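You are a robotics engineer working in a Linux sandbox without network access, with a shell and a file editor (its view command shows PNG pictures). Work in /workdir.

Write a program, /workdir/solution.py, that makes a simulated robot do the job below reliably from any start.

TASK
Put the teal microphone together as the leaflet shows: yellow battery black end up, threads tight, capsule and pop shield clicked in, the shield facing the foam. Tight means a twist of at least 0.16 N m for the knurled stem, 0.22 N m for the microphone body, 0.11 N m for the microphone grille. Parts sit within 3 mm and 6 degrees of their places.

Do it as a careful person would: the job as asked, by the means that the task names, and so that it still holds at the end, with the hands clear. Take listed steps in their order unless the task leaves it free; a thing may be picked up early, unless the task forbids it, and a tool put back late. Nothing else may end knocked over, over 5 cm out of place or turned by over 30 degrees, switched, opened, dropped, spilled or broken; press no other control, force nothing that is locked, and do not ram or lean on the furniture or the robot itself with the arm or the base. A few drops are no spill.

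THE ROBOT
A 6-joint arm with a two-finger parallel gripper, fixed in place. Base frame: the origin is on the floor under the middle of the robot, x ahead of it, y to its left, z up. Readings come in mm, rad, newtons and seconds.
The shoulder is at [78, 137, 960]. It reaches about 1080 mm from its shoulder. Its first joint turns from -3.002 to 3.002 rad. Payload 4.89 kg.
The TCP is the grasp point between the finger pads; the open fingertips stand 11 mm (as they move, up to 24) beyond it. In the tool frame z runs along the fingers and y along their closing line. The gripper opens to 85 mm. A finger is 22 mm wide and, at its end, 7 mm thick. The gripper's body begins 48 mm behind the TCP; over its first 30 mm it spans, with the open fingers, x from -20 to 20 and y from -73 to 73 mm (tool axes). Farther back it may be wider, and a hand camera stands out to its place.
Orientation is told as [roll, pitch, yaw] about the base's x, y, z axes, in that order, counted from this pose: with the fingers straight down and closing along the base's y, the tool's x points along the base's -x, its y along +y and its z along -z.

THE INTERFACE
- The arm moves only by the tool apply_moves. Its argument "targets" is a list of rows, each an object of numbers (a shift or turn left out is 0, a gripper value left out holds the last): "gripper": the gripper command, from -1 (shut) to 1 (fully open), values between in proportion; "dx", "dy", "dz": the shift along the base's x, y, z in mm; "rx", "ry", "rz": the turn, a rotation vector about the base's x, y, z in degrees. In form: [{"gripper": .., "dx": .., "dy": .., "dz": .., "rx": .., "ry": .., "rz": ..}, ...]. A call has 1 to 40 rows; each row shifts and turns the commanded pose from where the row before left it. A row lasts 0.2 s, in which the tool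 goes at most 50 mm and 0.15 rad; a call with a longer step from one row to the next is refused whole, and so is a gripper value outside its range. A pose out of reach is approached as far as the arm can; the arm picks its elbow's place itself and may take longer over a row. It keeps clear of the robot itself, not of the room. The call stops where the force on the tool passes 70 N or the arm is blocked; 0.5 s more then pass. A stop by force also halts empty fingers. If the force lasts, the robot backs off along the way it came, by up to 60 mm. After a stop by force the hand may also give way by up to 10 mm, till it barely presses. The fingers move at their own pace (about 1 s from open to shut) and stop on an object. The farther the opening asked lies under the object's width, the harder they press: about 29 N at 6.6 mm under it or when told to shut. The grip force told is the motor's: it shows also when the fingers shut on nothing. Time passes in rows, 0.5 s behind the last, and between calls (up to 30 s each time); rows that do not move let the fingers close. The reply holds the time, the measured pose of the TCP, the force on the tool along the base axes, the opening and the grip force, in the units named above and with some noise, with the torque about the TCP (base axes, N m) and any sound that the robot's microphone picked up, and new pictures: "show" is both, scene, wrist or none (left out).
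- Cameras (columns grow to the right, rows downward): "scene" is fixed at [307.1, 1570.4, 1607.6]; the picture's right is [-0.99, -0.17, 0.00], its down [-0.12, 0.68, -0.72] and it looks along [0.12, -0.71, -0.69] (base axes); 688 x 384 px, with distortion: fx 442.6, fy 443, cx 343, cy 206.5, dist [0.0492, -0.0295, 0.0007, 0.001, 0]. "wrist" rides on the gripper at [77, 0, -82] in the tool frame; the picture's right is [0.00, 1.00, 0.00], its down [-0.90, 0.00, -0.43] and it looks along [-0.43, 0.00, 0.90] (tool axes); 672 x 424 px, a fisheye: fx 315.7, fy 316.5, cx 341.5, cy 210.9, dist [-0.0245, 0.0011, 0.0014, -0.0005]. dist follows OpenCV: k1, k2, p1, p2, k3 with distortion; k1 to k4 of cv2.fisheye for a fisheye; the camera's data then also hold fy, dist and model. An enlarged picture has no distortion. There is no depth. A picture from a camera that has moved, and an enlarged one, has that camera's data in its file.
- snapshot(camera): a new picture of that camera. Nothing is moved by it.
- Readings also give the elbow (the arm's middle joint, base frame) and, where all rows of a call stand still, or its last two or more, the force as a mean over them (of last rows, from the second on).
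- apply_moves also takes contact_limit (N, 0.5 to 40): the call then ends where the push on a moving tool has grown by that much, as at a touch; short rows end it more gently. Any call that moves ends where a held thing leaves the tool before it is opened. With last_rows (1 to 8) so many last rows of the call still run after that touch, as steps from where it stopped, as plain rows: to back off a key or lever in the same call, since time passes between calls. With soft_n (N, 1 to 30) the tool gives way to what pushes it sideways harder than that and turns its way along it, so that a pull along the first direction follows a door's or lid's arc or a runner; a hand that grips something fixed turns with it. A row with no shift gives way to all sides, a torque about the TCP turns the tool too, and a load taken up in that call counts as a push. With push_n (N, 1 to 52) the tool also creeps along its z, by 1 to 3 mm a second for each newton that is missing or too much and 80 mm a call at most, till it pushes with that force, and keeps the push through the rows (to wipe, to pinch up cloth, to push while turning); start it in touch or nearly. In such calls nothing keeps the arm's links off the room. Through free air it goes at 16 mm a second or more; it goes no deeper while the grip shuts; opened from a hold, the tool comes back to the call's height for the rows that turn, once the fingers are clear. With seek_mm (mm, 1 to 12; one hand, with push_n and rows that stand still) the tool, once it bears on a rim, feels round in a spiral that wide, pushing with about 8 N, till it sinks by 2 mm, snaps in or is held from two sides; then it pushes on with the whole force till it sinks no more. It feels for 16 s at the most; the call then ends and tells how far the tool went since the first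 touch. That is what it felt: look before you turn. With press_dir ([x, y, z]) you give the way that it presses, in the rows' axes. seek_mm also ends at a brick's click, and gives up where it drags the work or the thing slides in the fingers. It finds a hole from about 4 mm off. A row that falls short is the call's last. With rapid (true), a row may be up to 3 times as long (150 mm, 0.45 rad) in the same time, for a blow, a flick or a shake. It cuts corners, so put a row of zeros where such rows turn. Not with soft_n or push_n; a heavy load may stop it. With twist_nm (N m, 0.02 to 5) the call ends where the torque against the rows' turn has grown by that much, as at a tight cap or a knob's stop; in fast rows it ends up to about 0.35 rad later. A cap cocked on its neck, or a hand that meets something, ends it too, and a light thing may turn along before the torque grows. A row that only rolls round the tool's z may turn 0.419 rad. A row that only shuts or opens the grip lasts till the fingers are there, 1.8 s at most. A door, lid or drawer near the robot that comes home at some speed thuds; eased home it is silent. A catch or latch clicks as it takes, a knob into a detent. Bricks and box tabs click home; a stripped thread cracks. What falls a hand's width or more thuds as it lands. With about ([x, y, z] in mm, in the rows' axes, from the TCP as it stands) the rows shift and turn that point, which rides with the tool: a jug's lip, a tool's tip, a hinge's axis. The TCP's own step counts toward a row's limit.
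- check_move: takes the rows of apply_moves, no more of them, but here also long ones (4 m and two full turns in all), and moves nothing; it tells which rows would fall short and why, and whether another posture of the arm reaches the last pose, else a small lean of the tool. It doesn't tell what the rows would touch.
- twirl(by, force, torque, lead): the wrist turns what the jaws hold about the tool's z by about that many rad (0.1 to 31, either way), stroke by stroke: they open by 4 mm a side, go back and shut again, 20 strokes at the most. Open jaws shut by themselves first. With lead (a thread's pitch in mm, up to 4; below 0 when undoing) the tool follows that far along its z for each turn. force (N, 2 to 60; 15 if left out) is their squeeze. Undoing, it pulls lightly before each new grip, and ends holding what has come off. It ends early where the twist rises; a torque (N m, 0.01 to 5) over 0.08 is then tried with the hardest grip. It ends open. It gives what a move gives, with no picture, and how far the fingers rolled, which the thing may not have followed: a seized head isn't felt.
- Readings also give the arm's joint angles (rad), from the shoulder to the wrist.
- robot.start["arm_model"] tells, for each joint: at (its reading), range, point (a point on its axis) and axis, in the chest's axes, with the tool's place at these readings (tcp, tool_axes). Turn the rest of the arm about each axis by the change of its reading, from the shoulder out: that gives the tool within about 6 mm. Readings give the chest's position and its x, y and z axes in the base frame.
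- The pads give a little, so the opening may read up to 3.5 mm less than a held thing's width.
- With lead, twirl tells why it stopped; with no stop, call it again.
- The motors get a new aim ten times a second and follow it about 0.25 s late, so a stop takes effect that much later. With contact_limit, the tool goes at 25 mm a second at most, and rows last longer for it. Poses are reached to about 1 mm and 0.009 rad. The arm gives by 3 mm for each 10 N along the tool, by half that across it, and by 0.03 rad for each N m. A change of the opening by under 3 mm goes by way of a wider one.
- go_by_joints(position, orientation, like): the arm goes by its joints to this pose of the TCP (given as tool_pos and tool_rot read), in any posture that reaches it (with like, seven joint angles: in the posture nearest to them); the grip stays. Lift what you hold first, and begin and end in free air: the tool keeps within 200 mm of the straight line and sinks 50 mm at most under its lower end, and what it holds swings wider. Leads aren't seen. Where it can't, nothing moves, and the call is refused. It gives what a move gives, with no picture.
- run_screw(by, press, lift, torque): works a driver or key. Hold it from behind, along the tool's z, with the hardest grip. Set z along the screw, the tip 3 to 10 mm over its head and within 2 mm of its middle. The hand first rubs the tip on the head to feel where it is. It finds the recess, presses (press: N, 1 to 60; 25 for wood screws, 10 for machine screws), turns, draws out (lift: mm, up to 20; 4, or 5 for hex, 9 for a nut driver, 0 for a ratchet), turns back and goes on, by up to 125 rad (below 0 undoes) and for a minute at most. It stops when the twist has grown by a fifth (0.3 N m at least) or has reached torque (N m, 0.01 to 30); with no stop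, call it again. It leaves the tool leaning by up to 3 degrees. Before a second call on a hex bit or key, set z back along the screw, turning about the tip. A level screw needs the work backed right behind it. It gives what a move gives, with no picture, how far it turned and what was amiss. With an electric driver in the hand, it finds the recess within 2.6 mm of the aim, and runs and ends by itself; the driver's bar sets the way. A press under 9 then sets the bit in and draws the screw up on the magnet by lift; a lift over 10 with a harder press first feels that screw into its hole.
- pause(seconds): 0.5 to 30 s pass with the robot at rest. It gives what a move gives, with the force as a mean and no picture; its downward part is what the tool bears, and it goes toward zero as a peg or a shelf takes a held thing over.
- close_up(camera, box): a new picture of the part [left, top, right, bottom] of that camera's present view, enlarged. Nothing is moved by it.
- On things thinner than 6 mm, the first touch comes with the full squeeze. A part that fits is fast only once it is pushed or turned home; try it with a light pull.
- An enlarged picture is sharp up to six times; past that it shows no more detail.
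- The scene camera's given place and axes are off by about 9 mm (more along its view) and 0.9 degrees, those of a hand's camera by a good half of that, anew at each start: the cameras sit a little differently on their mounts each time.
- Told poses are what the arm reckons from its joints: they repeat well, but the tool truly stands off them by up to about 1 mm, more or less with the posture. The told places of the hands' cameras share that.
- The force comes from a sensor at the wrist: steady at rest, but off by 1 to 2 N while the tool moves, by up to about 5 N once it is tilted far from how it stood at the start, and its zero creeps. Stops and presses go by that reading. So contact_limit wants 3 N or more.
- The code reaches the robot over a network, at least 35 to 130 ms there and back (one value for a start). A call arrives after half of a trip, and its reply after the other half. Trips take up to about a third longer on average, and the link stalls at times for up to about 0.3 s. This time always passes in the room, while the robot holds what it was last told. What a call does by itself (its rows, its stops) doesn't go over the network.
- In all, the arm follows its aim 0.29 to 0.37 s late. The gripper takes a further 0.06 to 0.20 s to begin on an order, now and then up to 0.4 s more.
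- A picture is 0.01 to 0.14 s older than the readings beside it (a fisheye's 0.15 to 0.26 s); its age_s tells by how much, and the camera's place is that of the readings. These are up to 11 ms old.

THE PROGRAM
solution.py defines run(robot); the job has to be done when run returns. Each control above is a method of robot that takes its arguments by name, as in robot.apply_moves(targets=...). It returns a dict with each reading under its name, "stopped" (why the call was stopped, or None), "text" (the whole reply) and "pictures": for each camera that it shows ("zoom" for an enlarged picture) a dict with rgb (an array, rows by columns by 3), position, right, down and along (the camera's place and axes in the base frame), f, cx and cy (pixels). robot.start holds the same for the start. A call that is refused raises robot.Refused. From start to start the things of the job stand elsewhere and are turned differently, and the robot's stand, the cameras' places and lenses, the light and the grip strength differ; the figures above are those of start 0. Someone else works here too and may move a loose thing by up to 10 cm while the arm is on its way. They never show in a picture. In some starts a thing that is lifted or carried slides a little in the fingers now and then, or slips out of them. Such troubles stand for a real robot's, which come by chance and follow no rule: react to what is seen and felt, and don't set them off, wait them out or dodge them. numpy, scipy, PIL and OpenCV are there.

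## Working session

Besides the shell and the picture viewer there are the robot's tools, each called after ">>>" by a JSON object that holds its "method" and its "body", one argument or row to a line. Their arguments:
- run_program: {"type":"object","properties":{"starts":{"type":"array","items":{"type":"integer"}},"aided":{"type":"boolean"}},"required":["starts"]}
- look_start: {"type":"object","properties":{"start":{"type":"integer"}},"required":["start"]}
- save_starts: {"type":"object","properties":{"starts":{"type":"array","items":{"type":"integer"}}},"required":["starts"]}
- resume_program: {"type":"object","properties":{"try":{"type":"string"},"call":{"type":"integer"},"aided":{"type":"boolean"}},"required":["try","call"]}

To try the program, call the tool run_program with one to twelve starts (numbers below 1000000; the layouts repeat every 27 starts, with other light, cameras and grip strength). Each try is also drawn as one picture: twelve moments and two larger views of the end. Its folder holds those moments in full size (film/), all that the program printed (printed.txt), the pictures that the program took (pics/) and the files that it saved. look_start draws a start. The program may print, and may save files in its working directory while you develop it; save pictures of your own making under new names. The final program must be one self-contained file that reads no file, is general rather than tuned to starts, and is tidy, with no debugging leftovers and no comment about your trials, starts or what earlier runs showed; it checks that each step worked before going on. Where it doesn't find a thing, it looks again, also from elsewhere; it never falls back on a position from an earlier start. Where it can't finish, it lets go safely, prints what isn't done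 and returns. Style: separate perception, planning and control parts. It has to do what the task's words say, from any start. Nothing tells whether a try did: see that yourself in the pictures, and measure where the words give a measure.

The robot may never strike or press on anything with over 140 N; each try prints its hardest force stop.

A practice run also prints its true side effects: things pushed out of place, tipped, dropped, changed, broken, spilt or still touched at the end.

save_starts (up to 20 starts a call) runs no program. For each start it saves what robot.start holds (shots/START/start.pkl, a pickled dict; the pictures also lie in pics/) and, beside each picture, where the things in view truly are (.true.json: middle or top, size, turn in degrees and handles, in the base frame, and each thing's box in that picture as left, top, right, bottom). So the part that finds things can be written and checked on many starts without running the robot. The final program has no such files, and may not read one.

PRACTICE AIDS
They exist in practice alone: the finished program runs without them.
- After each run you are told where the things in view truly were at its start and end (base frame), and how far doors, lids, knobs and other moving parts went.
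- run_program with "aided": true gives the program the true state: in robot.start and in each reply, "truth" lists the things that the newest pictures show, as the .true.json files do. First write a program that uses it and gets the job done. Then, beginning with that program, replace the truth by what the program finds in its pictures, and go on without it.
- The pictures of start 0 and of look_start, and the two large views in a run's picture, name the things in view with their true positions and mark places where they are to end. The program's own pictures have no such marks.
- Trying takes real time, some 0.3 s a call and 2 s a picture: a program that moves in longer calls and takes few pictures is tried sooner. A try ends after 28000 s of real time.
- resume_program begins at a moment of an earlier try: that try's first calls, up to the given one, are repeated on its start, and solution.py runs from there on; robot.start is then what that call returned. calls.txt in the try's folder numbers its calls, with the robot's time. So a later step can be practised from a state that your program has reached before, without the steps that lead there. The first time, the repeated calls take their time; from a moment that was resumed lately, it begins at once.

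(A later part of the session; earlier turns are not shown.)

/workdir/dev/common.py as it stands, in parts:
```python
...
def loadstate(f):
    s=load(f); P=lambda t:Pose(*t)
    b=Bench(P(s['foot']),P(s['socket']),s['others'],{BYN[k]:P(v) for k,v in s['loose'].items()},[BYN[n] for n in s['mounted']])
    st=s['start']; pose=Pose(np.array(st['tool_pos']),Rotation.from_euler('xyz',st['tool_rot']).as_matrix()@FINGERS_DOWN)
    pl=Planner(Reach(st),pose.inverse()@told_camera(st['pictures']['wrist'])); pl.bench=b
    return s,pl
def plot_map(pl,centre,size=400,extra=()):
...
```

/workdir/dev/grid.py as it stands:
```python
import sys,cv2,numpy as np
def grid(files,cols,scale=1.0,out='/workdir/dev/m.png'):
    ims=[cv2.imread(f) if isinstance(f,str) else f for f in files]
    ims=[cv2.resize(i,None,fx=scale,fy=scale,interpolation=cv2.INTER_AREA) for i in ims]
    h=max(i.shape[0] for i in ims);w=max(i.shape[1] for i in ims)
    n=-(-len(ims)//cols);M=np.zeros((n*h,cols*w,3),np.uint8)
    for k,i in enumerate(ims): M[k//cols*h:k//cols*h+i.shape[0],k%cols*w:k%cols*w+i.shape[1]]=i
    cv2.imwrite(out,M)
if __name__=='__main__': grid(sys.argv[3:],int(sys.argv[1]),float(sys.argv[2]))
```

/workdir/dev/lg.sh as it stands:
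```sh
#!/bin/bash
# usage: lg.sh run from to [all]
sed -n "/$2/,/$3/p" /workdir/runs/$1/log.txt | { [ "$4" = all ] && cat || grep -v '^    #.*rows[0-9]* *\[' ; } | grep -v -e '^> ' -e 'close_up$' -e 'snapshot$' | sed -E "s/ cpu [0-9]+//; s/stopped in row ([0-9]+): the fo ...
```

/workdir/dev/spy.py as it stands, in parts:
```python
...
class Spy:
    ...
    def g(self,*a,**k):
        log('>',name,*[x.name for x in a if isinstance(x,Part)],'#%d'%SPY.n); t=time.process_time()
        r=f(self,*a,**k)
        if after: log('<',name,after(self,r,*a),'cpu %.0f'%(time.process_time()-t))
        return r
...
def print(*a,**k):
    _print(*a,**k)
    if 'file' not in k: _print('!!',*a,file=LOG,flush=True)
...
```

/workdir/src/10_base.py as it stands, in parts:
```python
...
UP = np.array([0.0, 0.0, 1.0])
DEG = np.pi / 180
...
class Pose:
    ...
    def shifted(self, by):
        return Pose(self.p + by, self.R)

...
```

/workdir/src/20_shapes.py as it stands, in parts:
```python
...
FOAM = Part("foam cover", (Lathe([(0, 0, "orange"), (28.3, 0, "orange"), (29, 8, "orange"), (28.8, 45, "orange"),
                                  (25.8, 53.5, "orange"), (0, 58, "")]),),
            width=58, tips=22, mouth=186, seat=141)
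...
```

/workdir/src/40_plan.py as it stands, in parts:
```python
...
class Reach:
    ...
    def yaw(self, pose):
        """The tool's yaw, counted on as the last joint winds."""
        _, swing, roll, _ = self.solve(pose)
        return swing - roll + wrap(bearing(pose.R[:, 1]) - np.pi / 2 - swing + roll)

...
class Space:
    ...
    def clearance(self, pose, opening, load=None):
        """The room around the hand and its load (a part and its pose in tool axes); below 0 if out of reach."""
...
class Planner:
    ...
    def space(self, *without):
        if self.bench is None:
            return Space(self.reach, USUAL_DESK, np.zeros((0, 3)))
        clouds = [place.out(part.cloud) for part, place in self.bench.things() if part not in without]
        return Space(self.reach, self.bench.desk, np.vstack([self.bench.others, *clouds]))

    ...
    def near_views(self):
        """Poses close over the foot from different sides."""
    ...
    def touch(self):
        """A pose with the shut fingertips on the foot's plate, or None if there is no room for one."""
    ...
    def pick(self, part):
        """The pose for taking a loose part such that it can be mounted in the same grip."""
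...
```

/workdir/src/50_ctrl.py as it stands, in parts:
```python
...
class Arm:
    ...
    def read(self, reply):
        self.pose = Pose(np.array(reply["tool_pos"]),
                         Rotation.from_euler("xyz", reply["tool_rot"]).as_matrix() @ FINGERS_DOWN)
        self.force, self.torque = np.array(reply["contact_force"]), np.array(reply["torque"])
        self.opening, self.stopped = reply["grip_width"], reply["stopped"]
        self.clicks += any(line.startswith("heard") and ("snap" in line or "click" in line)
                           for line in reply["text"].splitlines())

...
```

View /workdir/runs/011_start7/film.png

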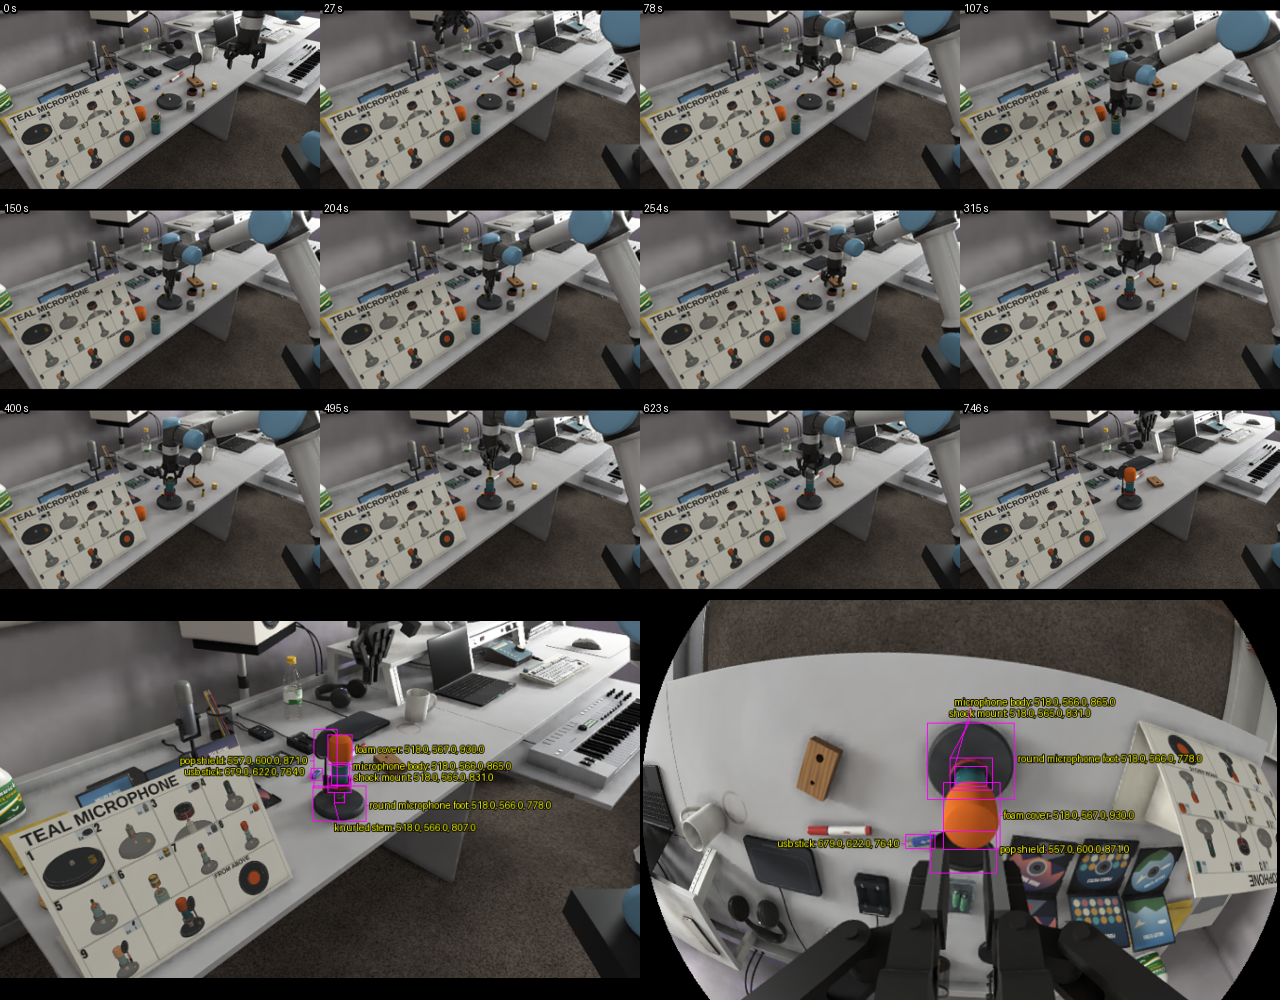

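>>> {"method": "run_program", "body": {
  "starts": [0,1,2,4,11,13],
  "aided": true
}}

```text
start 0: the program ran to its end; ended at 879 s after 372 calls; force stops 0; side effects: none; picture: runs/012_start0/film.png
truly, at the start (base frame, mm): round microphone foot middle [482.0, 604.0, 778.0], turned -50.0 degrees; shock mount middle [571.0, 710.0, 771.0], turned -146.0 degrees; yellow battery middle [641.0, 395.0, 785.0], turned 2.0 degrees; foam cover middle [360.0, 765.0, 789.0], turned 146.0 degrees; knurled stem middle [629.0, 641.0, 787.0], turned 12.0 degrees; microphone body middle [304.0, 704.0, 801.0], turned 100.0 degrees; microphone capsule middle [591.0, 442.0, 777.0], turned -72.0 degrees; microphone grille middle [437.0, 807.0, 785.0], turned -150.0 degrees; pop shield middle [733.0, 474.0, 855.0], turned 30.0 degrees
truly, at the end (base frame, mm): round microphone foot middle [482.0, 604.0, 778.0], turned -50.0 degrees; shock mount middle [482.0, 604.0, 831.0], turned -155.0 degrees; foam cover middle [360.0, 765.0, 789.0], turned 146.0 degrees; knurled stem middle [482.0, 604.0, 807.0], turned 102.0 degrees; microphone body middle [482.0, 604.0, 865.0], turned 65.0 degrees; microphone grille middle [482.0, 604.0, 924.0], turned 120.0 degrees; pop shield middle [733.0, 474.0, 855.0], turned 30.0 degrees
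truly, parts that move: racing game case lid turns from 0 (shut) to 115 (open) degrees: 115 at the start, 115 to 115 on the way, 115 at the end; puzzle game case lid turns from 0 (shut) to 115 (open) degrees: 108 at the start, 108 to 108 on the way, 108 at the end
looking round: the foot shows in too few pictures
looking round: the foot shows in too few pictures
foam cover: there is no free way for the hand
foam cover: there is no free way for the hand
foam cover: there is no free way for the hand
foam cover: there is no free way for the hand
foam cover: there is no free way for the hand
Stopped. Not mounted: foam cover, pop shield.
clock 879 calls 372 cpu 285 rss 486

start 1: the program ran to its end; ended at 783 s after 355 calls; force stops 0; side effects: none; picture: runs/012_start1/film.png
truly, at the start (base frame, mm): round microphone foot middle [458.0, 613.0, 778.0], turned -161.0 degrees; shock mount middle [513.0, 410.0, 771.0], turned -128.0 degrees; yellow battery middle [695.0, 424.0, 785.0], turned -156.0 degrees; foam cover middle [298.0, 788.0, 789.0], turned -51.0 degrees; knurled stem middle [219.0, 721.0, 787.0], turned -63.0 degrees; microphone body middle [273.0, 687.0, 801.0], turned -76.0 degrees; microphone capsule middle [672.0, 545.0, 777.0], turned 100.0 degrees; microphone grille middle [373.0, 718.0, 785.0], turned -41.0 degrees; pop shield middle [625.0, 480.0, 855.0], turned 52.0 degrees
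truly, at the end (base frame, mm): round microphone foot middle [458.0, 613.0, 778.0], turned -161.0 degrees; shock mount middle [458.0, 613.0, 831.0], turned -119.0 degrees; foam cover middle [457.0, 611.0, 930.0], turned -122.0 degrees; knurled stem middle [458.0, 613.0, 807.0], turned -108.0 degrees; microphone body middle [458.0, 613.0, 865.0], turned -148.0 degrees; pop shield middle [408.0, 596.0, 871.0], turned -161.0 degrees; wooden parts holder middle [606.0, 463.0, 770.0], turned -38.0 degrees; usb stick middle [608.0, 693.0, 764.0], turned -25.0 degrees
truly, parts that move: racing game case lid turns from 0 (shut) to 115 (open) degrees: 115 at the start, 115 to 115 on the way, 115 at the end; puzzle game case lid turns from 0 (shut) to 115 (open) degrees: 108 at the start, 108 to 108 on the way, 108 at the end
The microphone is assembled.
clock 783 calls 355 cpu 120 rss 481

start 2: the program ran to its end; ended at 885 s after 394 calls; force stops 0; side effects: none; picture: runs/012_start2/film.png
truly, at the start (base frame, mm): round microphone foot middle [400.0, 684.0, 778.0], turned 158.0 degrees; shock mount middle [518.0, 588.0, 771.0], turned -45.0 degrees; yellow battery middle [563.0, 635.0, 785.0], turned -175.0 degrees; foam cover middle [332.0, 842.0, 789.0], turned -46.0 degrees; knurled stem middle [182.0, 760.0, 787.0], turned 53.0 degrees; microphone body middle [231.0, 833.0, 801.0], turned -109.0 degrees; microphone capsule middle [636.0, 497.0, 777.0], turned -141.0 degrees; microphone grille middle [243.0, 738.0, 785.0], turned -98.0 degrees; pop shield middle [530.0, 457.0, 855.0], turned 30.0 degrees
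truly, at the end (base frame, mm): round microphone foot middle [399.0, 684.0, 778.0], turned 158.0 degrees; shock mount middle [400.0, 683.0, 831.0], turned -41.0 degrees; foam cover middle [400.0, 684.0, 930.0], turned -54.0 degrees; knurled stem middle [399.0, 684.0, 807.0], turned -108.0 degrees; microphone body middle [399.0, 684.0, 865.0], turned -178.0 degrees; pop shield middle [351.0, 704.0, 871.0], turned -23.0 degrees; wooden parts holder middle [507.0, 448.0, 770.0], turned -60.0 degrees; usb stick middle [537.0, 764.0, 764.0], turned -25.0 degrees
truly, parts that move: racing game case lid turns from 0 (shut) to 115 (open) degrees: 115 at the start, 115 to 115 on the way, 115 at the end; puzzle game case lid turns from 0 (shut) to 115 (open) degrees: 108 at the start, 108 to 108 on the way, 108 at the end
looking round: the foot shows in too few pictures
battery: it does not go in
The microphone is assembled.
clock 885 calls 394 cpu 194 rss 484

start 4: the program ran to its end; ended at 892 s after 433 calls; force stops 0; side effects: none; picture: runs/012_start4/film.png
truly, at the start (base frame, mm): round microphone foot middle [578.0, 678.0, 778.0], turned 33.0 degrees; shock mount middle [649.0, 542.0, 771.0], turned 109.0 degrees; yellow battery middle [791.0, 549.0, 785.0], turned 34.0 degrees; foam cover middle [468.0, 811.0, 789.0], turned -105.0 degrees; knurled stem middle [701.0, 622.0, 787.0], turned -77.0 degrees; microphone body middle [388.0, 717.0, 801.0], turned 60.0 degrees; microphone capsule middle [589.0, 472.0, 777.0], turned 129.0 degrees; microphone grille middle [450.0, 625.0, 785.0], turned 11.0 degrees; pop shield middle [745.0, 435.0, 855.0], turned 23.0 degrees; wooden parts holder middle [720.0, 429.0, 770.0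], turned -67.0 degrees
truly, at the end (base frame, mm): round microphone foot middle [630.0, 677.0, 778.0], turned 18.0 degrees; shock mount middle [630.0, 677.0, 831.0], turned 109.0 degrees; foam cover middle [630.0, 677.0, 930.0], turned -115.0 degrees; knurled stem middle [630.0, 677.0, 807.0], turned -7.0 degrees; microphone body middle [630.0, 677.0, 865.0], turned 28.0 degrees; pop shield middle [679.0, 693.0, 871.0], turned 18.0 degrees; usb stick middle [714.0, 728.0, 764.0], turned -25.0 degrees; wooden parts holder middle [720.0, 429.0, 770.0], turned -67.0 degrees; marker pen middle [824.0, 612.0, 769.0], turned -37.0 degrees
truly, parts that move: puzzle game case lid turns from 0 (shut) to 115 (open) degrees: 108 at the start, 108 to 108 on the way, 108 at the end; racing game case lid turns from 0 (shut) to 115 (open) degrees: 115 at the start, 115 to 115 on the way, 115 at the end
looking round: the foot shows in too few pictures
The microphone is assembled.
clock 892 calls 433 cpu 158 rss 444

start 11: the program ran to its end; ended at 306 s after 211 calls; force stops 0; side effects: none; picture: runs/012_start11/film.png
truly, at the start (base frame, mm): round microphone foot middle [519.0, 791.0, 778.0], turned -133.0 degrees; shock mount middle [650.0, 709.0, 771.0], turned -49.0 degrees; yellow battery middle [645.0, 633.0, 785.0], turned -173.0 degrees; foam cover middle [384.0, 868.0, 789.0], turned 33.0 degrees; knurled stem middle [610.0, 501.0, 787.0], turned -113.0 degrees; microphone body middle [539.0, 623.0, 801.0], turned 118.0 degrees; microphone capsule middle [617.0, 564.0, 777.0], turned 53.0 degrees; microphone grille middle [428.0, 703.0, 785.0], turned -32.0 degrees; pop shield middle [733.0, 551.0, 855.0], turned 50.0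 degrees
truly, at the end (base frame, mm): round microphone foot middle [519.0, 791.0, 778.0], turned -133.0 degrees; shock mount middle [650.0, 709.0, 771.0], turned -49.0 degrees; yellow battery middle [645.0, 633.0, 785.0], turned -173.0 degrees; foam cover middle [384.0, 868.0, 789.0], turned 33.0 degrees; knurled stem middle [460.0, 797.0, 792.0], turned -70.0 degrees; microphone body middle [539.0, 623.0, 801.0], turned 118.0 degrees; microphone capsule middle [617.0, 564.0, 777.0], turned 53.0 degrees; microphone grille middle [428.0, 703.0, 785.0], turned -32.0 degrees; pop shield middle [733.0, 551.0, 855.0], turned 50.0 degrees; usb stick middle [679.0, 834.0, 764.0], turned -25.0 degrees
knurled stem: it is not to be seen in the fingers
knurled stem: it is not to be seen in the fingers
knurled stem: it is not on the microphone
knurled stem: it is nowhere to be seen
knurled stem: it is nowhere to be seen
Stopped. Not mounted: knurled stem, shock mount, body, battery, capsule, grille, foam cover, pop shield.
clock 306 calls 211 cpu 102 rss 401

start 13: the program ran to its end; ended at 547 s after 236 calls; force stops 0; side effects: none; picture: runs/012_start13/film.png
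truly, at the start (base frame, mm): round microphone foot middle [410.0, 715.0, 778.0], turned -42.0 degrees; shock mount middle [559.0, 650.0, 771.0], turned 101.0 degrees; yellow battery middle [334.0, 623.0, 785.0], turned -153.0 degrees; foam cover middle [328.0, 908.0, 789.0], turned -61.0 degrees; knurled stem middle [254.0, 769.0, 787.0], turned -141.0 degrees; microphone body middle [243.0, 839.0, 801.0], turned 35.0 degrees; microphone capsule middle [480.0, 799.0, 777.0], turned 75.0 degrees; microphone grille middle [335.0, 809.0, 785.0], turned -131.0 degrees; pop shield middle [582.0, 528.0, 855.0], turned 63.0 degrees; wooden parts holder middle [568.0, 507.0, 770.0], turned -26.0 degrees
truly, at the end (base frame, mm): round microphone foot middle [410.0, 715.0, 778.0], turned -42.0 degrees; shock mount middle [559.0, 650.0, 771.0], turned 101.0 degrees; yellow battery middle [334.0, 623.0, 785.0], turned -153.0 degrees; foam cover middle [328.0, 908.0, 789.0], turned -61.0 degrees; knurled stem middle [254.0, 769.0, 787.0], turned -141.0 degrees; microphone body middle [243.0, 839.0, 801.0], turned 35.0 degrees; microphone capsule middle [480.0, 799.0, 777.0], turned 75.0 degrees; microphone grille middle [335.0, 809.0, 785.0], turned -131.0 degrees; pop shield middle [582.0, 528.0, 855.0], turned 63.0 degrees; wooden parts holder middle [568.0, 507.0, 770.0], turned -26.0 degrees; usb stick middle [573.0, 799.0, 764.0], turned -25.0 degrees
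truly, parts that move: racing game case lid turns from 0 (shut) to 115 (open) degrees: 115 at the start, 115 to 115 on the way, 115 at the end
looking round: the foot shows in too few pictures
looking round: the foot shows in too few pictures
looking round: the foot shows in too few pictures
looking round: the foot shows in too few pictures
looking round: the foot shows in too few pictures
Stopped. Not mounted: knurled stem, shock mount, body, battery, capsule, grille, foam cover, pop shield.
clock 547 calls 236 cpu 375 rss 485
```

```bash
cd /workdir; awk 'NR%6==1' /tmp/mon.txt | head -20; for s in 0 2 4 13; do echo == $s; grep -v '^    #.*rows' runs/012_start$s/log.txt | sed -n '1,/=====/p' | tr '\n' ' ' | sed 's/ \+/ /g' | cut -c1-1500; echo; done
```

```text
14:20:43 267 4 0.00 0.00 0.00 2/125 3090
14:23:44 2012 28 2.76 0.79 0.28 7/156 3202
14:26:44 2144 28 7.94 4.45 1.81 3/155 3257
14:29:44 1886 28 3.58 3.43 1.85 5/157 3313
14:32:45 1668 28 1.47 3.00 2.00 1/156 3368
14:35:45 1634 24 1.29 2.39 1.95 2/153 3434
14:38:45 1634 24 1.18 1.78 1.78 4/153 3488
14:41:45 1077 16 0.27 1.11 1.52 1/143 3562
14:44:45 343 4 0.08 0.68 1.28 1/128 3643
14:47:45 285 4 0.00 0.36 1.04 1/127 3698
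14:50:45 350 4 0.09 0.24 0.87 2/127 3870
14:53:46 309 4 0.11 0.15 0.72 2/127 3924
14:56:46 290 4 0.00 0.08 0.58 2/124 3978
== 0
> survey #0 #2 snapshot #4 snapshot #6 snapshot #8 snapshot #10 snapshot #12 snapshot #14 snapshot #16 snapshot #18 snapshot #20 snapshot #22 snapshot #24 snapshot #26 snapshot #28 close_up #30 close_up #32 close_up #34 close_up #36 close_up #38 close_up #40 close_up > feel_height #40 < feel_height desk 759.9 seen 763.4 cpu 0 !! looking round: the foot shows in too few pictures > free_hand #45 > survey #47 #49 snapshot #51 snapshot #53 snapshot #55 snapshot #57 snapshot #59 snapshot #61 snapshot #63 snapshot #65 snapshot #67 snapshot #69 snapshot #71 snapshot #73 snapshot #75 close_up #77 close_up #79 close_up #81 close_up #83 close_up #85 close_up #87 close_up > feel_height #87 < feel_height desk 759.9 seen 761.9 cpu 0 !! looking round: the foot shows in too few pictures > free_hand #92 > survey #94 #96 snapshot #98 snapshot #100 snapshot #102 snapshot #104 snapshot #106 snapshot #108 snapshot #110 snapshot #112 snapshot #114 snapshot #116 snapshot #118 snapshot #120 snapshot #122 close_up #124 close_up #126 close_up #128 close_up #130 close_up #132 close_up #134 close_up > feel_height #134 < feel_height desk 759.7 seen 761.1 cpu 0 < survey foot [481.4 603.8 759.7] lean 0.0 err [-0.6 -0.2 -0.3] tilt 0 socket [515.2 564.1 779.7] lean 0.0 foam cover [359.8 760.4 759.7] lean 0.0 err [-0.2 -4.6 -0.3] tilt 0 grille [436.1 803.2 759.7] lean 0.0 err [-0.9 -3.8 -0.3] tilt 0 shock mount [570.4 708.5 759.7] lean 0.0 err [-0.6 -1.5 -0.3] tilt 0 capsule [589.7 439.1 759.7] lean 0.0 err 

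== 2
> survey #0 #2 snapshot #4 snapshot #6 snapshot #8 snapshot #10 snapshot #12 snapshot #14 snapshot #16 snapshot #18 snapshot #20 snapshot #22 snapshot #24 snapshot #26 snapshot #28 close_up #30 close_up #32 close_up #34 close_up #36 close_up #38 close_up #40 close_up > feel_height #40 < feel_height desk 759.6 seen 765.5 cpu 0 !! looking round: the foot shows in too few pictures > free_hand #45 > survey #47 #49 snapshot #51 snapshot #53 snapshot #55 snapshot #57 snapshot #59 snapshot #61 snapshot #63 snapshot #65 snapshot #67 snapshot #69 snapshot #71 snapshot #73 snapshot #75 close_up #77 close_up #79 close_up #81 close_up #83 close_up #85 close_up #87 close_up > feel_height #87 < feel_height desk 759.6 seen 759.1 cpu 0 < survey foot [399.2 684. 759.6] lean 0.0 err [-0.8 0. -0.4] tilt 0 socket [351.1 703.5 779.6] lean 0.0 foam cover [333.5 841.9 759.6] lean 0.0 err [ 1.5 -0.1 -0.4] tilt 0 grille [244.6 736.3 759.6] lean 0.0 err [ 1.6 -1.7 -0.4] tilt 0 shock mount [519.7 587.4 759.6] lean 0.0 err [ 1.7 -0.6 -0.4] tilt 0 battery [565.3 634.9 759.6] lean 0.0 err [ 2.3 -0.1 -0.6] tilt 0 capsule [637.7 496.3 759.6] lean 0.0 err [ 1.7 -0.7 -0.2] tilt 0 body [232.2 833.6 759.6] lean 0.0 err [ 1.2 0.6 -0.6] tilt 0 knurled stem [182.5 759.1 759.6] lean 0.0 err [ 0.5 -0.9 -0.5] tilt 0 pop shield [528.8 458.4 764.6] lean 2.3 err [ 1.9 -0.4 -0.3] tilt 3 others 19682 cam [ 0.7 -3.2 -0.8] [ 0.71 -0.27 0.01] cpu 79 ===== knurled stem #92 t220 

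== 4
> survey #0 #2 snapshot #4 snapshot #6 snapshot #8 snapshot #10 snapshot #12 snapshot #14 snapshot #16 snapshot #18 snapshot #20 snapshot #22 snapshot #24 snapshot #26 snapshot #28 close_up #30 close_up #32 close_up #34 close_up #36 close_up > feel_height #36 < feel_height desk 757.6 seen 760.3 cpu 0 !! looking round: the foot shows in too few pictures > free_hand #41 > survey #43 #45 snapshot #47 snapshot #49 snapshot #51 snapshot #53 snapshot #55 snapshot #57 snapshot #59 snapshot #61 snapshot #63 snapshot #65 snapshot #67 snapshot #69 snapshot #71 close_up #73 close_up #75 close_up #77 close_up #79 close_up > feel_height #79 < feel_height desk 759.7 seen 758.5 cpu 0 < survey foot [628.5 677.3 759.8] lean 0.0 err [-0.5 0.3 -0.2] tilt 0 socket [671.9 705.9 779.8] lean 0.0 grille [449.1 624. 759.8] lean 0.0 err [-0.9 -1. -0.2] tilt 0 foam cover [466.5 810.6 759.8] lean 0.0 err [-1.5 -0.4 -0.3] tilt 0 shock mount [648.7 540.1 759.8] lean 0.0 err [-0.3 -1.9 -0.2] tilt 0 capsule [588.7 471.4 759.8] lean 0.0 err [-0.3 -0.6 -0. ] tilt 0 battery [791.6 546.6 759.8] lean 0.0 err [ 0.6 -2.4 -0.4] tilt 0 body [386.9 715.7 759.8] lean 0.0 err [-1.1 -1.3 -0.4] tilt 0 pop shield [742.9 436.6 764.6] lean 2.3 err [-0.2 -1.5 -0.3] tilt 3 knurled stem [702.1 619.7 759.8] lean 0.0 err [ 1.1 -2.3 -0.3] tilt 0 others 16308 cam [ 0.5 -0.8 8.4] [-0.17 0.03 -0.13] cpu 66 ===== knurled stem #84 t200 

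== 13
> survey #0 #2 snapshot #4 snapshot #6 snapshot #8 snapshot #10 snapshot #12 snapshot #14 snapshot #16 snapshot #18 snapshot #20 snapshot #22 snapshot #24 snapshot #26 snapshot #28 close_up #30 close_up #32 close_up #34 close_up #36 close_up #38 close_up #40 close_up > feel_height #40 < feel_height desk 758.7 seen 763.8 cpu 0 !! looking round: the foot shows in too few pictures > free_hand #45 > survey #47 #49 snapshot #51 snapshot #53 snapshot #55 snapshot #57 snapshot #59 snapshot #61 snapshot #63 snapshot #65 snapshot #67 snapshot #69 snapshot #71 snapshot #73 snapshot #75 close_up #77 close_up #79 close_up #81 close_up #83 close_up #85 close_up #87 close_up > feel_height #87 < feel_height desk 758.5 seen 761.4 cpu 0 !! looking round: the foot shows in too few pictures > free_hand #92 > survey #94 #96 snapshot #98 snapshot #100 snapshot #102 snapshot #104 snapshot #106 snapshot #108 snapshot #110 snapshot #112 snapshot #114 snapshot #116 snapshot #118 snapshot #120 snapshot #122 close_up #124 close_up #126 close_up #128 close_up #130 close_up #132 close_up #134 close_up > feel_height #134 < feel_height desk 758.6 seen 763.8 cpu 0 !! looking round: the foot shows in too few pictures > free_hand #139 > survey #141 #143 snapshot #145 snapshot #147 snapshot #149 snapshot #151 snapshot #153 snapshot #155 snapshot #157 snapshot #159 snapshot #161 snapshot #163 snapshot #165 snapshot #167 snapshot #169 close_up #171 close_up #173 close_up #175 close_up #177 close_up #179 close_up
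```

```bash
cd /workdir; W=200 dev/lg.sh 012_start11 '> survey' 'ZZZ' | head -70
```

```text
 #1 t8 rows16 g85 [339.6, 705.6, 1096.0] yaw68.6 F [0.4, -1.0, 0.2] tz -0.02 w 85.1 0.1 
< feel_height desk 760.8 seen 760.8
< survey 
 foot [520.4 790.1 760.8] lean 0.0 err [ 1.4 -0.9 0.8] tilt 0
 socket [484.6 752.3 780.8] lean 0.0
 grille [431.4 707.3 760.8] lean 0.0 err [3.4 4.3 0.8] tilt 0
 foam cover [388.7 872.3 760.8] lean 0.0 err [4.7 4.3 0.7] tilt 0
 shock mount [653.4 711.8 760.8] lean 0.0 err [3.4 2.8 0.8] tilt 0
 capsule [619.7 567.8 760.8] lean 0.0 err [2.7 3.8 1. ] tilt 0
 battery [649. 636.8 760.8] lean 0.0 err [4. 3.8 0.6] tilt 0
 body [542.4 627.8 760.8] lean 0.0 err [3.4 4.8 0.6] tilt 0
 knurled stem [613.7 505.5 760.8] lean 0.0 err [3.7 4.5 0.7] tilt 0
 pop shield [733.4 556.6 764.7] lean 2.5 err [ 3.8 3.4 -0.3] tilt 3
 others 15767 cam [-2.8 1. 6.8] [-0.81 -0.1 0.54]
===== knurled stem #32 t82
< pick tilt 15 yaw 50 room 23
 #33 t88 rows13 g43 [613.0, 502.9, 922.8] yaw50.7 F [0.4, 0.2, -0.5] tz -0.02 w 43.6 0.1 
 #36 t94 rows12 g85 [624.8, 509.9, 1097.2] yaw42.3 F [0.9, -0.3, -0.4] tz -0.03 w 85.1 0.1 
 ? knurled stem share 0.92 colour 1.00 ev 0.56
< confirm [612.3 500.1 760.8] lean 0.0 err [ 2.3 -0.9 0.7] tilt 0
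< pick tilt 15 yaw 42 room 24
 #39 t100 rows11 g43 [611.6, 498.0, 922.2] yaw42.2 F [0.5, 0.3, -0.4] tz 0.0 w 43.2 0.1 
 ? knurled stem share 0.95 colour 1.00 ev 0.52
< confirm [610.7 498.8 760.8] lean 0.0 err [ 0.7 -2.2 0.7] tilt 0
 #44 t108 rows15 {contact_limit: 6} [608.3, 497.5, 800.1] yaw42.2 F [0.3, -0.3, -0.5] tz 0.01 w 43.2 0.0 
 ? knurled stem share 0.90 colour 0.79 ev 0.32
< confirm [611.2 498.9 760.8] lean 0.0 err [ 1.2 -2.1 0.7] tilt 0
 #46 t110 rows1 g0 [608.3, 497.6, 800.4] yaw42.2 F [0.5, 0.4, 0.0] tz 0.02 w 24.8 26.8 
 ? knurled stem share 0.52 colour 0.68 ev 0.19
!! knurled stem: it is not to be seen in the fingers
 ? knurled stem share 0.67 colour 0.37 ev 0.13
 #54 t127 rows23 {contact_limit: 4} [608.4, 497.8, 800.5] yaw42.5 F [0.6, -0.2, 0.1] tz 0.02 w 24.8 26.7 stopped in row 21: the force on the tool changed by as much as was asked; the commanded pose no
 #55 t128 rows1 g37 [608.4, 497.8, 800.5] yaw42.5 F [0.3, -0.1, -0.1] tz 0.01 w 37.3 0.2 
===== knurled stem #56 t130
 #57 t133 rows13 g85 [632.5, 518.0, 1096.8] yaw42.0 F [0.3, -0.7, 0.0] tz -0.01 w 85.1 0.2 
 ? knurled stem share 0.95 colour 1.00 ev 0.61
< confirm [613.8 499.3 760.8] lean 0.0 err [ 2.8 -0.7 0.7] tilt 0
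< pick tilt 15 yaw 42 room 24
 #60 t140 rows11 g43 [611.5, 496.4, 922.5] yaw42.0 F [0.4, -0.3, -0.3] tz 0.01 w 43.2 0.1 
 ? knurled stem share 0.95 colour 1.00 ev 0.59
< confirm [611.9 497.8 760.8] lean 0.0 err [ 0.9 -2.2 0.7] tilt 0
 #65 t147 rows15 {contact_limit: 6} [609.5, 495.2, 800.2] yaw41.9 F [0.2, -0.2, -0.4] tz 0.01 w 43.2 0.1 
 ? knurled stem share 0.94 colour 0.76 ev 0.32
< confirm [612.6 497.6 760.8] lean 0.0 err [ 1.6 -2.4 0.7] tilt 0
 #67 t149 rows1 g0 [609.5, 495.0, 800.5] yaw41.8 F [-0.5, 0.2, 0.3] tz 0.0 w 24.8 26.6 
 ? knurled stem share 0.48 colour 0.73 ev 0.20
!! knurled stem: it is not to be seen in the fingers
 ? knurled stem share 0.45 colour 0.55 ev 0.07
 #75 t165 rows23 {contact_limit: 4} [610.1, 494.6, 805.4] yaw41.7 F [0.2, 0.3, 0.1] tz -0.01 w 24.4 27.1 stopped in row 19: the force on the tool changed by as much as was asked; the commanded pose no
 #76 t167 rows1 g36 [610.1, 494.6, 805.4] yaw41.7 F [0.1, 0.0, -0.3] tz -0.01 w 37.0 0.0 
===== knurled stem #77 t168
 #78 t172 rows13 g85 [633.7, 515.3, 1097.4] yaw41.7 F [0.7, -0.5, -0.4] tz -0.03 w 85.1 0.0 
 ? knurled stem share 0.96 colour 1.00 ev 0.62
< confirm [615.4 497. 760.8] lean 0.0 err [ 2.4 -1. 0.7] tilt 0
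< pick tilt 15 yaw 42 room 25
 #81 t178 rows11 g43 [613.0, 495.0, 922.4] yaw41.7 F [0.3, 0.0, -0.3] tz 0.01 w 43.6 0.1 
 ? knurled stem share 0.95 colour 1.00 ev 0.56
< confirm [613.7 495.5 760.8] lean 0.0 err [ 0.7 -2.5 0.7] tilt 0
 #86 t186 rows15 {contact_limit: 6} [611.0, 493.3, 800.3] yaw42.1 F [0.3, 0.4, -0.1] tz 0.0 w 43.6 0.0 
 ? knurled stem share 0.87 colour 0.78 ev 0.34
< confirm [614.5 495.6 760.8] lean 0.0 err [ 1.5 -2.4 0.7] tilt 0
 #88 t188 rows1 g0 [610.9, 493.3, 800.5] yaw42.1 F [-0.1, 0.4, 0.1] tz -0.01 w 24.4 27.0 
 ? knurled stem share 0.58 colour 0.69 ev 0.21
< measure_held ([529.9 802.6 810.1] lean 9.6 err [ 6.4 8. -2.3] tilt 0, held, array([-8.1, -1.3, 45.4]))
< check_foot (True, [520.2 788.2 760.8] lean 0.0 err [ 1.2 -2.8 0.8] tilt 0)
 #96 t201 rows11 {contact_limit: 4} [512.7, 778.1, 832.7] yaw59.7 F [0.1, 0.0, 0.0] tz 0.0 w 24.4 26.2 stopped in row 8: the force on the tool changed by as much as was asked; the commanded pose now l
 ? knurled stem share 0.67 colour 0.74 ev 0.14
< measure_held ([520.8 788. 787.3] lean 0.5 err [ 6.7 8.2 -4.8] tilt 10, held, array([-8.4, -2. , 46.4]))
< lower (np.True_, h 26.5)
 #98 t204 rows8 {twist_nm: 0.1} [507.9, 784.7, 832.6] yaw20.1 F [-1.4, -0.5, 1.6] tz -0.01 w 24.4 27.2 
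```

```bash
cd /workdir; W=200 dev/lg.sh 012_start2 '===== battery' '===== capsule' | cut -c1-175; echo; W=170 dev/lg.sh 012_start0 '===== foam' 'ZZZ' | head -24; for s in 0 1 2 4; do echo == $s; grep -h '< tighten\|< seated\|< lower\|sits_fast\|foot_turn\|< stroke' runs/012_start$s/log.txt | sed 's/ cpu.*//; s/array//g; s/np.True_/T/; s/  */ /g' | tr '\n' ';' | cut -c1-1700; echo; done
```

```text
===== battery #223 t553
< pick tilt 0 yaw 51 room 29
 #224 t560 rows22 g32 [564.4, 635.2, 914.8] yaw51.7 F [-0.2, 0.1, -0.3] tz 0.03 w 32.3 0.1 
 ? battery share 0.97 colour 1.00 ev 0.91
< confirm [562.6 635.5 759.6] lean 0.0 err [-0.4 0.5 -0.6] tilt 0
 #229 t567 rows11 {contact_limit: 6} [561.8, 635.7, 813.4] yaw51.7 F [0.2, -0.2, 0.4] tz 0.01 w 32.3 0.1 
 ? battery share 0.98 colour 0.96 ev 0.84
< confirm [562.5 635.5 759.6] lean 0.0 err [-0.5 0.5 -0.6] tilt 0
 #231 t569 rows1 g0 [561.8, 635.7, 813.6] yaw51.7 F [0.4, 0.1, 0.1] tz 0.03 w 14.4 23.6 
 ? battery share 0.91 colour 0.96 ev 0.65
< measure_held ([399.3 685.3 920.1] lean 0.1 err [ 0.3 1.3 -2.1] tilt 1, held, array([-1.1, 0.3, 55.5]))
< check_foot (True, [399. 683.5 759.6] lean 0.0 err [ 0. -0.5 -0.4] tilt 0)
 #239 t580 rows14 {contact_limit: 4} [398.7, 683.0, 950.5] yaw63.8 F [0.6, 0.7, -0.3] tz 0.01 w 14.1 24.3 stopped in row 7: the force on the tool changed by as much as was ask
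 ? battery share 1.00 colour 0.86 ev 0.55
< measure_held ([398.4 682.1 896. ] lean 2.6 err [-0.4 0.2 -1.2] tilt 1, held, array([ 1.6, -0.1, 54.5]))
< lower (np.False_, h 136.4)
 ? battery share 0.92 colour 0.96 ev 0.69
< measure_held ([400.2 684.5 919.7] lean 0.3 err [ 1.2 1.6 -3.5] tilt 3, held, array([-0.7, -0.5, 56.8]))
< check_foot (True, [399.2 683.4 759.6] lean 0.0 err [ 0.2 -0.6 -0.4] tilt 0)
 #247 t591 rows14 {contact_limit: 4} [398.1, 681.0, 937.1] yaw63.3 F [1.1, 1.2, -0.5] tz 0.01 w 14.1 23.5 stopped in row 14: the force on the tool changed by as much as was as
 ? battery share 0.97 colour 0.85 ev 0.43
< measure_held ([398.4 682.9 882.3] lean 0.2 err [-0.6 -0.1 -1.9] tilt 3, held, array([ 1.3, -0.2, 54.8]))
< lower (np.False_, h 122.7)
 ? battery share 0.95 colour 0.95 ev 0.67
< measure_held ([400.2 683.6 920.2] lean 0.3 err [ 1.2 1.7 -4. ] tilt 3, held, array([-0.4, -0.5, 56.8]))
< check_foot (True, [399.3 683.4 759.6] lean 0.0 err [ 0.3 -0.6 -0.4] tilt 0)
 #255 t602 rows14 {contact_limit: 4} [398.4, 681.2, 936.5] yaw63.3 F [0.7, 1.3, -0.6] tz 0.01 w 14.1 23.7 stopped in row 14: the force on the tool changed by as much as was as
 ? battery share 0.98 colour 0.81 ev 0.36
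< measure_held ([398.3 682.8 881.6] lean 0.4 err [-0.5 -0.2 -1.6] tilt 3, held, array([ 1.5, -0.2, 54.9]))
< lower (np.False_, h 122.0)
!! battery: it does not go in
 ? battery share 1.00 colour 0.96 ev 0.74
< measure_held ([563.1 636.5 805.5] lean 3.0 err [ 0.3 1.5 -1.7] tilt 4, held, array([-0.6, 0.1, 55. ]))
 #261 t612 rows15 {contact_limit: 4} [562.4, 634.6, 813.6] yaw51.4 F [0.5, 0.0, 0.4] tz 0.0 w 14.1 23.8 stopped in row 13: the force on the tool changed by as much as was aske
 #262 t614 rows1 g26 [562.4, 634.6, 813.6] yaw51.4 F [0.2, 0.4, -0.1] tz 0.0 w 25.9 0.0 
===== battery #263 t615
 #264 t618 rows11 g85 [535.4, 599.2, 1096.0] yaw51.7 F [0.5, 0.1, -0.4] tz -0.01 w 85.1 0.0 
 ? battery share 0.98 colour 1.00 ev 0.92
< confirm [562.4 635. 759.6] lean 0.0 err [-0.6 -1. -0.6] tilt 0
< pick tilt 0 yaw 52 room 30
 #267 t624 rows10 g32 [562.6, 634.8, 915.2] yaw51.7 F [0.3, 0.6, -0.1] tz 0.02 w 32.3 0.1 
 ? battery share 0.97 colour 1.00 ev 0.90
< confirm [562.6 635.6 759.6] lean 0.0 err [-0.4 -0.4 -0.6] tilt 0
 #272 t630 rows11 {contact_limit: 6} [563.0, 636.0, 813.4] yaw51.7 F [0.1, 0.3, 0.6] tz 0.01 w 32.3 0.0 
 ? battery share 0.99 colour 0.96 ev 0.82
< confirm [562.7 635.8 759.6] lean 0.0 err [-0.3 -0.2 -0.6] tilt 0
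 #274 t632 rows1 g0 [563.1, 636.0, 813.5] yaw51.7 F [0.2, -0.1, 0.9] tz 0.01 w 14.1 23.7 
 ? battery share 0.99 colour 0.96 ev 0.68
< measure_held ([399.3 683.4 921.4] lean 0.2 err [-0.8 0.4 -0.8] tilt 0, held, array([ 0.3, 0.4, 54.2]))
< check_foot (True, [399.2 683.4 759.6] lean 0.0 err [ 0.2 -0.6 -0.4] tilt 0)
 #282 t644 rows13 {contact_limit: 4} [399.8, 684.2, 931.7] yaw63.6 F [-0.1, 0.1, 0.6] tz 0.02 w 14.1 23.5 
< lower (np.True_, h 117.9)
 #283 t646 rows1 g26 [399.8, 684.2, 931.7] yaw63.6 F [0.1, 0.5, 0.5] tz 0.02 w 25.9 0.1 
 ? battery share 0.99 colour 0.72 ev 0.32
< seated (array([ 0.1, -0.1, 0.4]), array([0., 0., 0.]))
< inspect {: [400.0, 683.0, 884.0], : -166.0, tilt: 0, foot_top_z: [859.0, 909.0]}
===== capsule #285 t647

===== foam cover #361 t846
< pick tilt 30 yaw 140 room 13
!! foam cover: there is no free way for the hand
 #362 t851 rows1 g66 [481.3, 604.0, 995.3] yaw-165.5 F [0.1, 0.1, -0.8] tz -0.01 w 66.0 0.1 
===== foam cover #363 t852
< pick tilt 30 yaw 140 room 13
!! foam cover: there is no free way for the hand
 #364 t857 rows1 g78 [481.2, 603.8, 1059.5] yaw-165.5 F [-0.6, 0.1, -0.9] tz 0.0 w 78.0 0.1 
===== foam cover #365 t858
< pick tilt 30 yaw 140 room 13
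!! foam cover: there is no free way for the hand
 #366 t862 rows1 g85 [481.2, 603.8, 1059.6] yaw-165.5 F [-0.2, 0.0, -0.7] tz 0.02 w 84.8 0.1 
===== foam cover #367 t863
< pick tilt 30 yaw 140 room 13
!! foam cover: there is no free way for the hand
 #368 t868 rows1 g85 [481.2, 603.8, 1059.6] yaw-165.5 F [-0.3, -0.1, -1.0] tz -0.01 w 84.8 0.1 
===== foam cover #369 t869
< pick tilt 30 yaw 140 room 13
!! foam cover: there is no free way for the hand
 #370 t873 rows1 g85 [481.2, 603.8, 1059.6] yaw-165.5 F [-0.3, 0.1, -0.8] tz -0.02 w 84.8 0.1 
!! Stopped. Not mounted: foam cover, pop shield.
!! clock 879 calls 372 rss 486
== 0
< lower (T, 'h 25.4');< seated (([-0. , 0. , 4.5]), ([0., 0., 0.]));< stroke tilt 0 yaw 207..-105;< tighten True 11 15 15 19 25 27;< seated (([ 0. , -0.2, -0.2]), ([0., 0., 0.]));> foot_turn #194;< foot_turn 0.0;< lower (T, 'h 60.4');< seated (([-0.1, 0.1, 0.5]), ([0., 0., 0.]));< lower (T, 'h 68.6');< seated (([ 0.2, -0.1, 4.5]), ([0., 0., 0.]));< stroke tilt 0 yaw 207..-105;< tighten True 19 26 29 25 25 31 41;< seated (([ 0.2, -0.5, 0.1]), ([0., 0., 0.]));< lower (T, 'h 116.4');< seated (([-0.3, 0.2, 0.1]), ([0., 0., 0.]));< lower (True, 'h 139.2');< seated (([-0. , 0. , 0.3]), ([0., 0., 0.]));< lower (T, 'h 143.1');< seated (([0.1, 0.3, 3.6]), ([0., 0., 0.]));< stroke tilt 0 yaw 207..-105;< tighten True 12 17 14 15 18;< seated (([ 0.1, -0.3, 1.1]), ([0., 0., 0.]));

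== 1
< lower (T, 'h 24.3');< seated (([-0. , 0. , 4.8]), ([0., 0., 0.]));< stroke tilt 0 yaw 209..-103;< tighten True 17 20 25 24 31;< seated (([ 0.2, -0.6, -0. ]), ([0., 0., 0.]));> foot_turn #108;< foot_turn 0.0;< lower (T, 'h 60.5');< seated (([0.2, 0.3, 0.6]), ([0., 0., 0.]));< lower (T, 'h 69.1');< seated (([-0.1, 0.2, 4.7]), ([0., 0., 0.]));< stroke tilt 0 yaw 209..-103;< tighten True 21 24 28 26 31 41;< seated (([ 0.1, -0.4, 0.3]), ([0., 0., 0.]));< lower (T, 'h 119.2');< seated (([-0.1, 0. , 0.2]), ([0., 0., 0.]));< lower (True, 'h 139.2');< seated (([-0.4, 0.3, 0.5]), ([0., 0., 0.]));< lower (T, 'h 142.5');< seated (([-0.1, 0.2, 4. ]), ([0., 0., 0.]));< stroke tilt 0 yaw 209..-103;< tighten True 14 15 19;< seated (([ 0.1, -0.4, 1.2]), ([0., 0., 0.]));< lower (T, 'h 140.8');< seated (([-0. , -0.2, -0.6]), ([0., 0., 0.]));< lower (True, 'h 20.0');< seated (([-0.1, -0.1, 0.9]), ([0.3, 0.1, 0.1]));

== 2
< lower (T, 'h 24.2');< seated (([-0.1, -0.1, 3.7]), ([0., 0., 0.]));< stroke tilt 0 yaw 216..-96;< tighten True 16 22 23 23 25 28;< seated (([-0.1, -0. , 0.7]), ([0., 0., 0.]));> foot_turn #147;< foot_turn 0.0;< lower (T, 'h 59.8');< seated (([ 0.4, -0.2, -0.2]), ([0., 0., 0.]));< lower (T, 'h 68.2');< seated (([-0.1, 0.5, 4.3]), ([0., 0., 0.]));< stroke tilt 0 yaw 216..-96;< tighten True 11 15 23 24 26 26 27 40;< seated (([-0. , 0. , 0.3]), ([0., 0., 0.]));< lower (np.False_, 'h 136.4');< lower (np.False_, 'h 122.7');< lower (np.False_, 'h 122.0');< lower (T, 'h 117.9');< seated (([ 0.1, -0.1, 0.4]), ([0., 0., 0.]));< lower (True, 'h 138.9');< seated (([-0.2, 0.2, 0.9]), ([0., 0., 0.]));< lower (T, 'h 142.6');< seated (([-0.2, 0.4, 3.7]), ([0., 0., 0.]));< stroke tilt 0 yaw 216..-96;< tighten True 10 18;< seated (([-0.1, 0.1, 1.4]), ([0., 0., 0.]));< lower (T, 'h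 140.2');< seated (([ 0.2, 0.1, -0.1]), ([0., 0., 0.]));< lower (True, 'h 19.5');< seated (([ 0.1, -0.1, 0.6]), ([ 0.2, -0.1, 0.3]));

== 4
< lower (T, 'h 24.7');< seated (([-0. , -0.1, 4.2]), ([0., 0., 0.]));< stroke tilt 0 yaw 202..-110;< tighten True 8 11 14 16 21 21 23 27;< seated (([-0. , -0.2, 0.4]), ([0., 0., 0.]));> foot_turn #141;< foot_turn -10.0;< stroke tilt 0 yaw 202..-110;< lower (T, 'h 60.3');< seated (([0.6, 0.3, 0.7]), ([0., 0., 0.]));< lower (T, 'h 68.8');< seated (([0.1, 0.1, 5.1]), ([0., 0., 0.]));< stroke tilt 12 yaw 130..-30;< tighten False 4 4 6 5 4 6 4 5 6 3 7 5 6 4 5 5 4 3 4 4 3 5 3 4 1 4 4 3 -0 -0;< tighten True 25 26 25 16 13 2 3 28 29 28 36;< seated (([ 0.5, 0.1, -0.2]), ([0., 0., 0.]));< lower (T, 'h 118.5');< seated (([ 0.1, -0.1, 0.8]), ([0., 0., 0.]));< lower (True, 'h 138.9');< seated (([-0.1, 0. , 0.3]), ([0., 0., 0.]));< lower (T, 'h 142.4');< seated (([-0.1, 0.3, 3.6]), ([0., 0., 0.]));< stroke tilt 12 yaw 122..-22;< tighten False 3 0 -0 1 3 1 2 1;< tighten True 19;< seated (([0.1, 0.2, 1.4]), ([0., 0., 0.]));< lower (T, 'h 140.9');< seated (([-0.2, 0.3, 0.1]), ([0., 0., 0.]));< lower (True, 'h 19.4');< seated (([0.1, 0. , 1. ]), ([ 0.2, 0.2, -0.3]));
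```

```bash
cd /workdir; cat > dev/t_b2.py <<'EOF'
exec(open('/workdir/dev/common.py').read())
s,pl=loadstate('/workdir/runs/012_start0/state_cover.pkl')
b=pl.bench; g=pl.pick(FOAM); sp=pl.space(FOAM); print(g.p,180-g.lean/DEG,pl.reach.yaw(g)/DEG,[int(sp.clearance(g.shifted(UP*z),76)) for z in range(0,200,20)])
im=plot_map(pl,b.loose[FOAM].p,300)
s,pl=loadstate('/workdir/runs/012_start11/state_stem.pkl'); b=pl.bench
print([ (p.p.round(),round(pl.reach.yaw(p)/DEG)) for p in pl.near_views()], pl.touch())
cv2.imwrite('/workdir/dev/m.png',np.hstack([im,plot_map(pl,b.foot.p,300)])[::1,::1])
EOF
OMP_NUM_THREADS=1 python3 dev/t_b2.py; ls runs/012_start11/p0*.pkl | tr '\n' ' ' | sed 's/runs.012_start11.//g'
```

```text
[362.83829383 757.89174559 804.33215644] 30.0 140.46883433526259 [24, 16, 13, 13, 18, 18, 18, 18, 7, 0]
[(array([524., 789., 871.]), 60)] Pose(p=array([539.65239321, 754.69470725, 804.78480444]), R=array([[-0.50677111, -0.86208065,  0.        ],
       [-0.86208065,  0.50677111,  0.        ],
       [ 0.        ,  0.        , -1.        ]]))
p002.pkl p004.pkl p006.pkl p008.pkl p010.pkl p012.pkl p014.pkl p016.pkl p018.pkl p020.pkl p022.pkl p024.pkl p026.pkl p028.pkl p030.pkl p032.pkl p034.pkl p037.pkl p038.pkl p040.pkl p042.pkl p045.pkl p051.pkl p053.pkl p058.pkl p059.pkl p061.pkl p063.pkl p066.pkl p072.pkl p074.pkl p079.pkl p080.pkl p082.pkl p084.pkl p087.pkl p093.pkl p097.pkl 
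```

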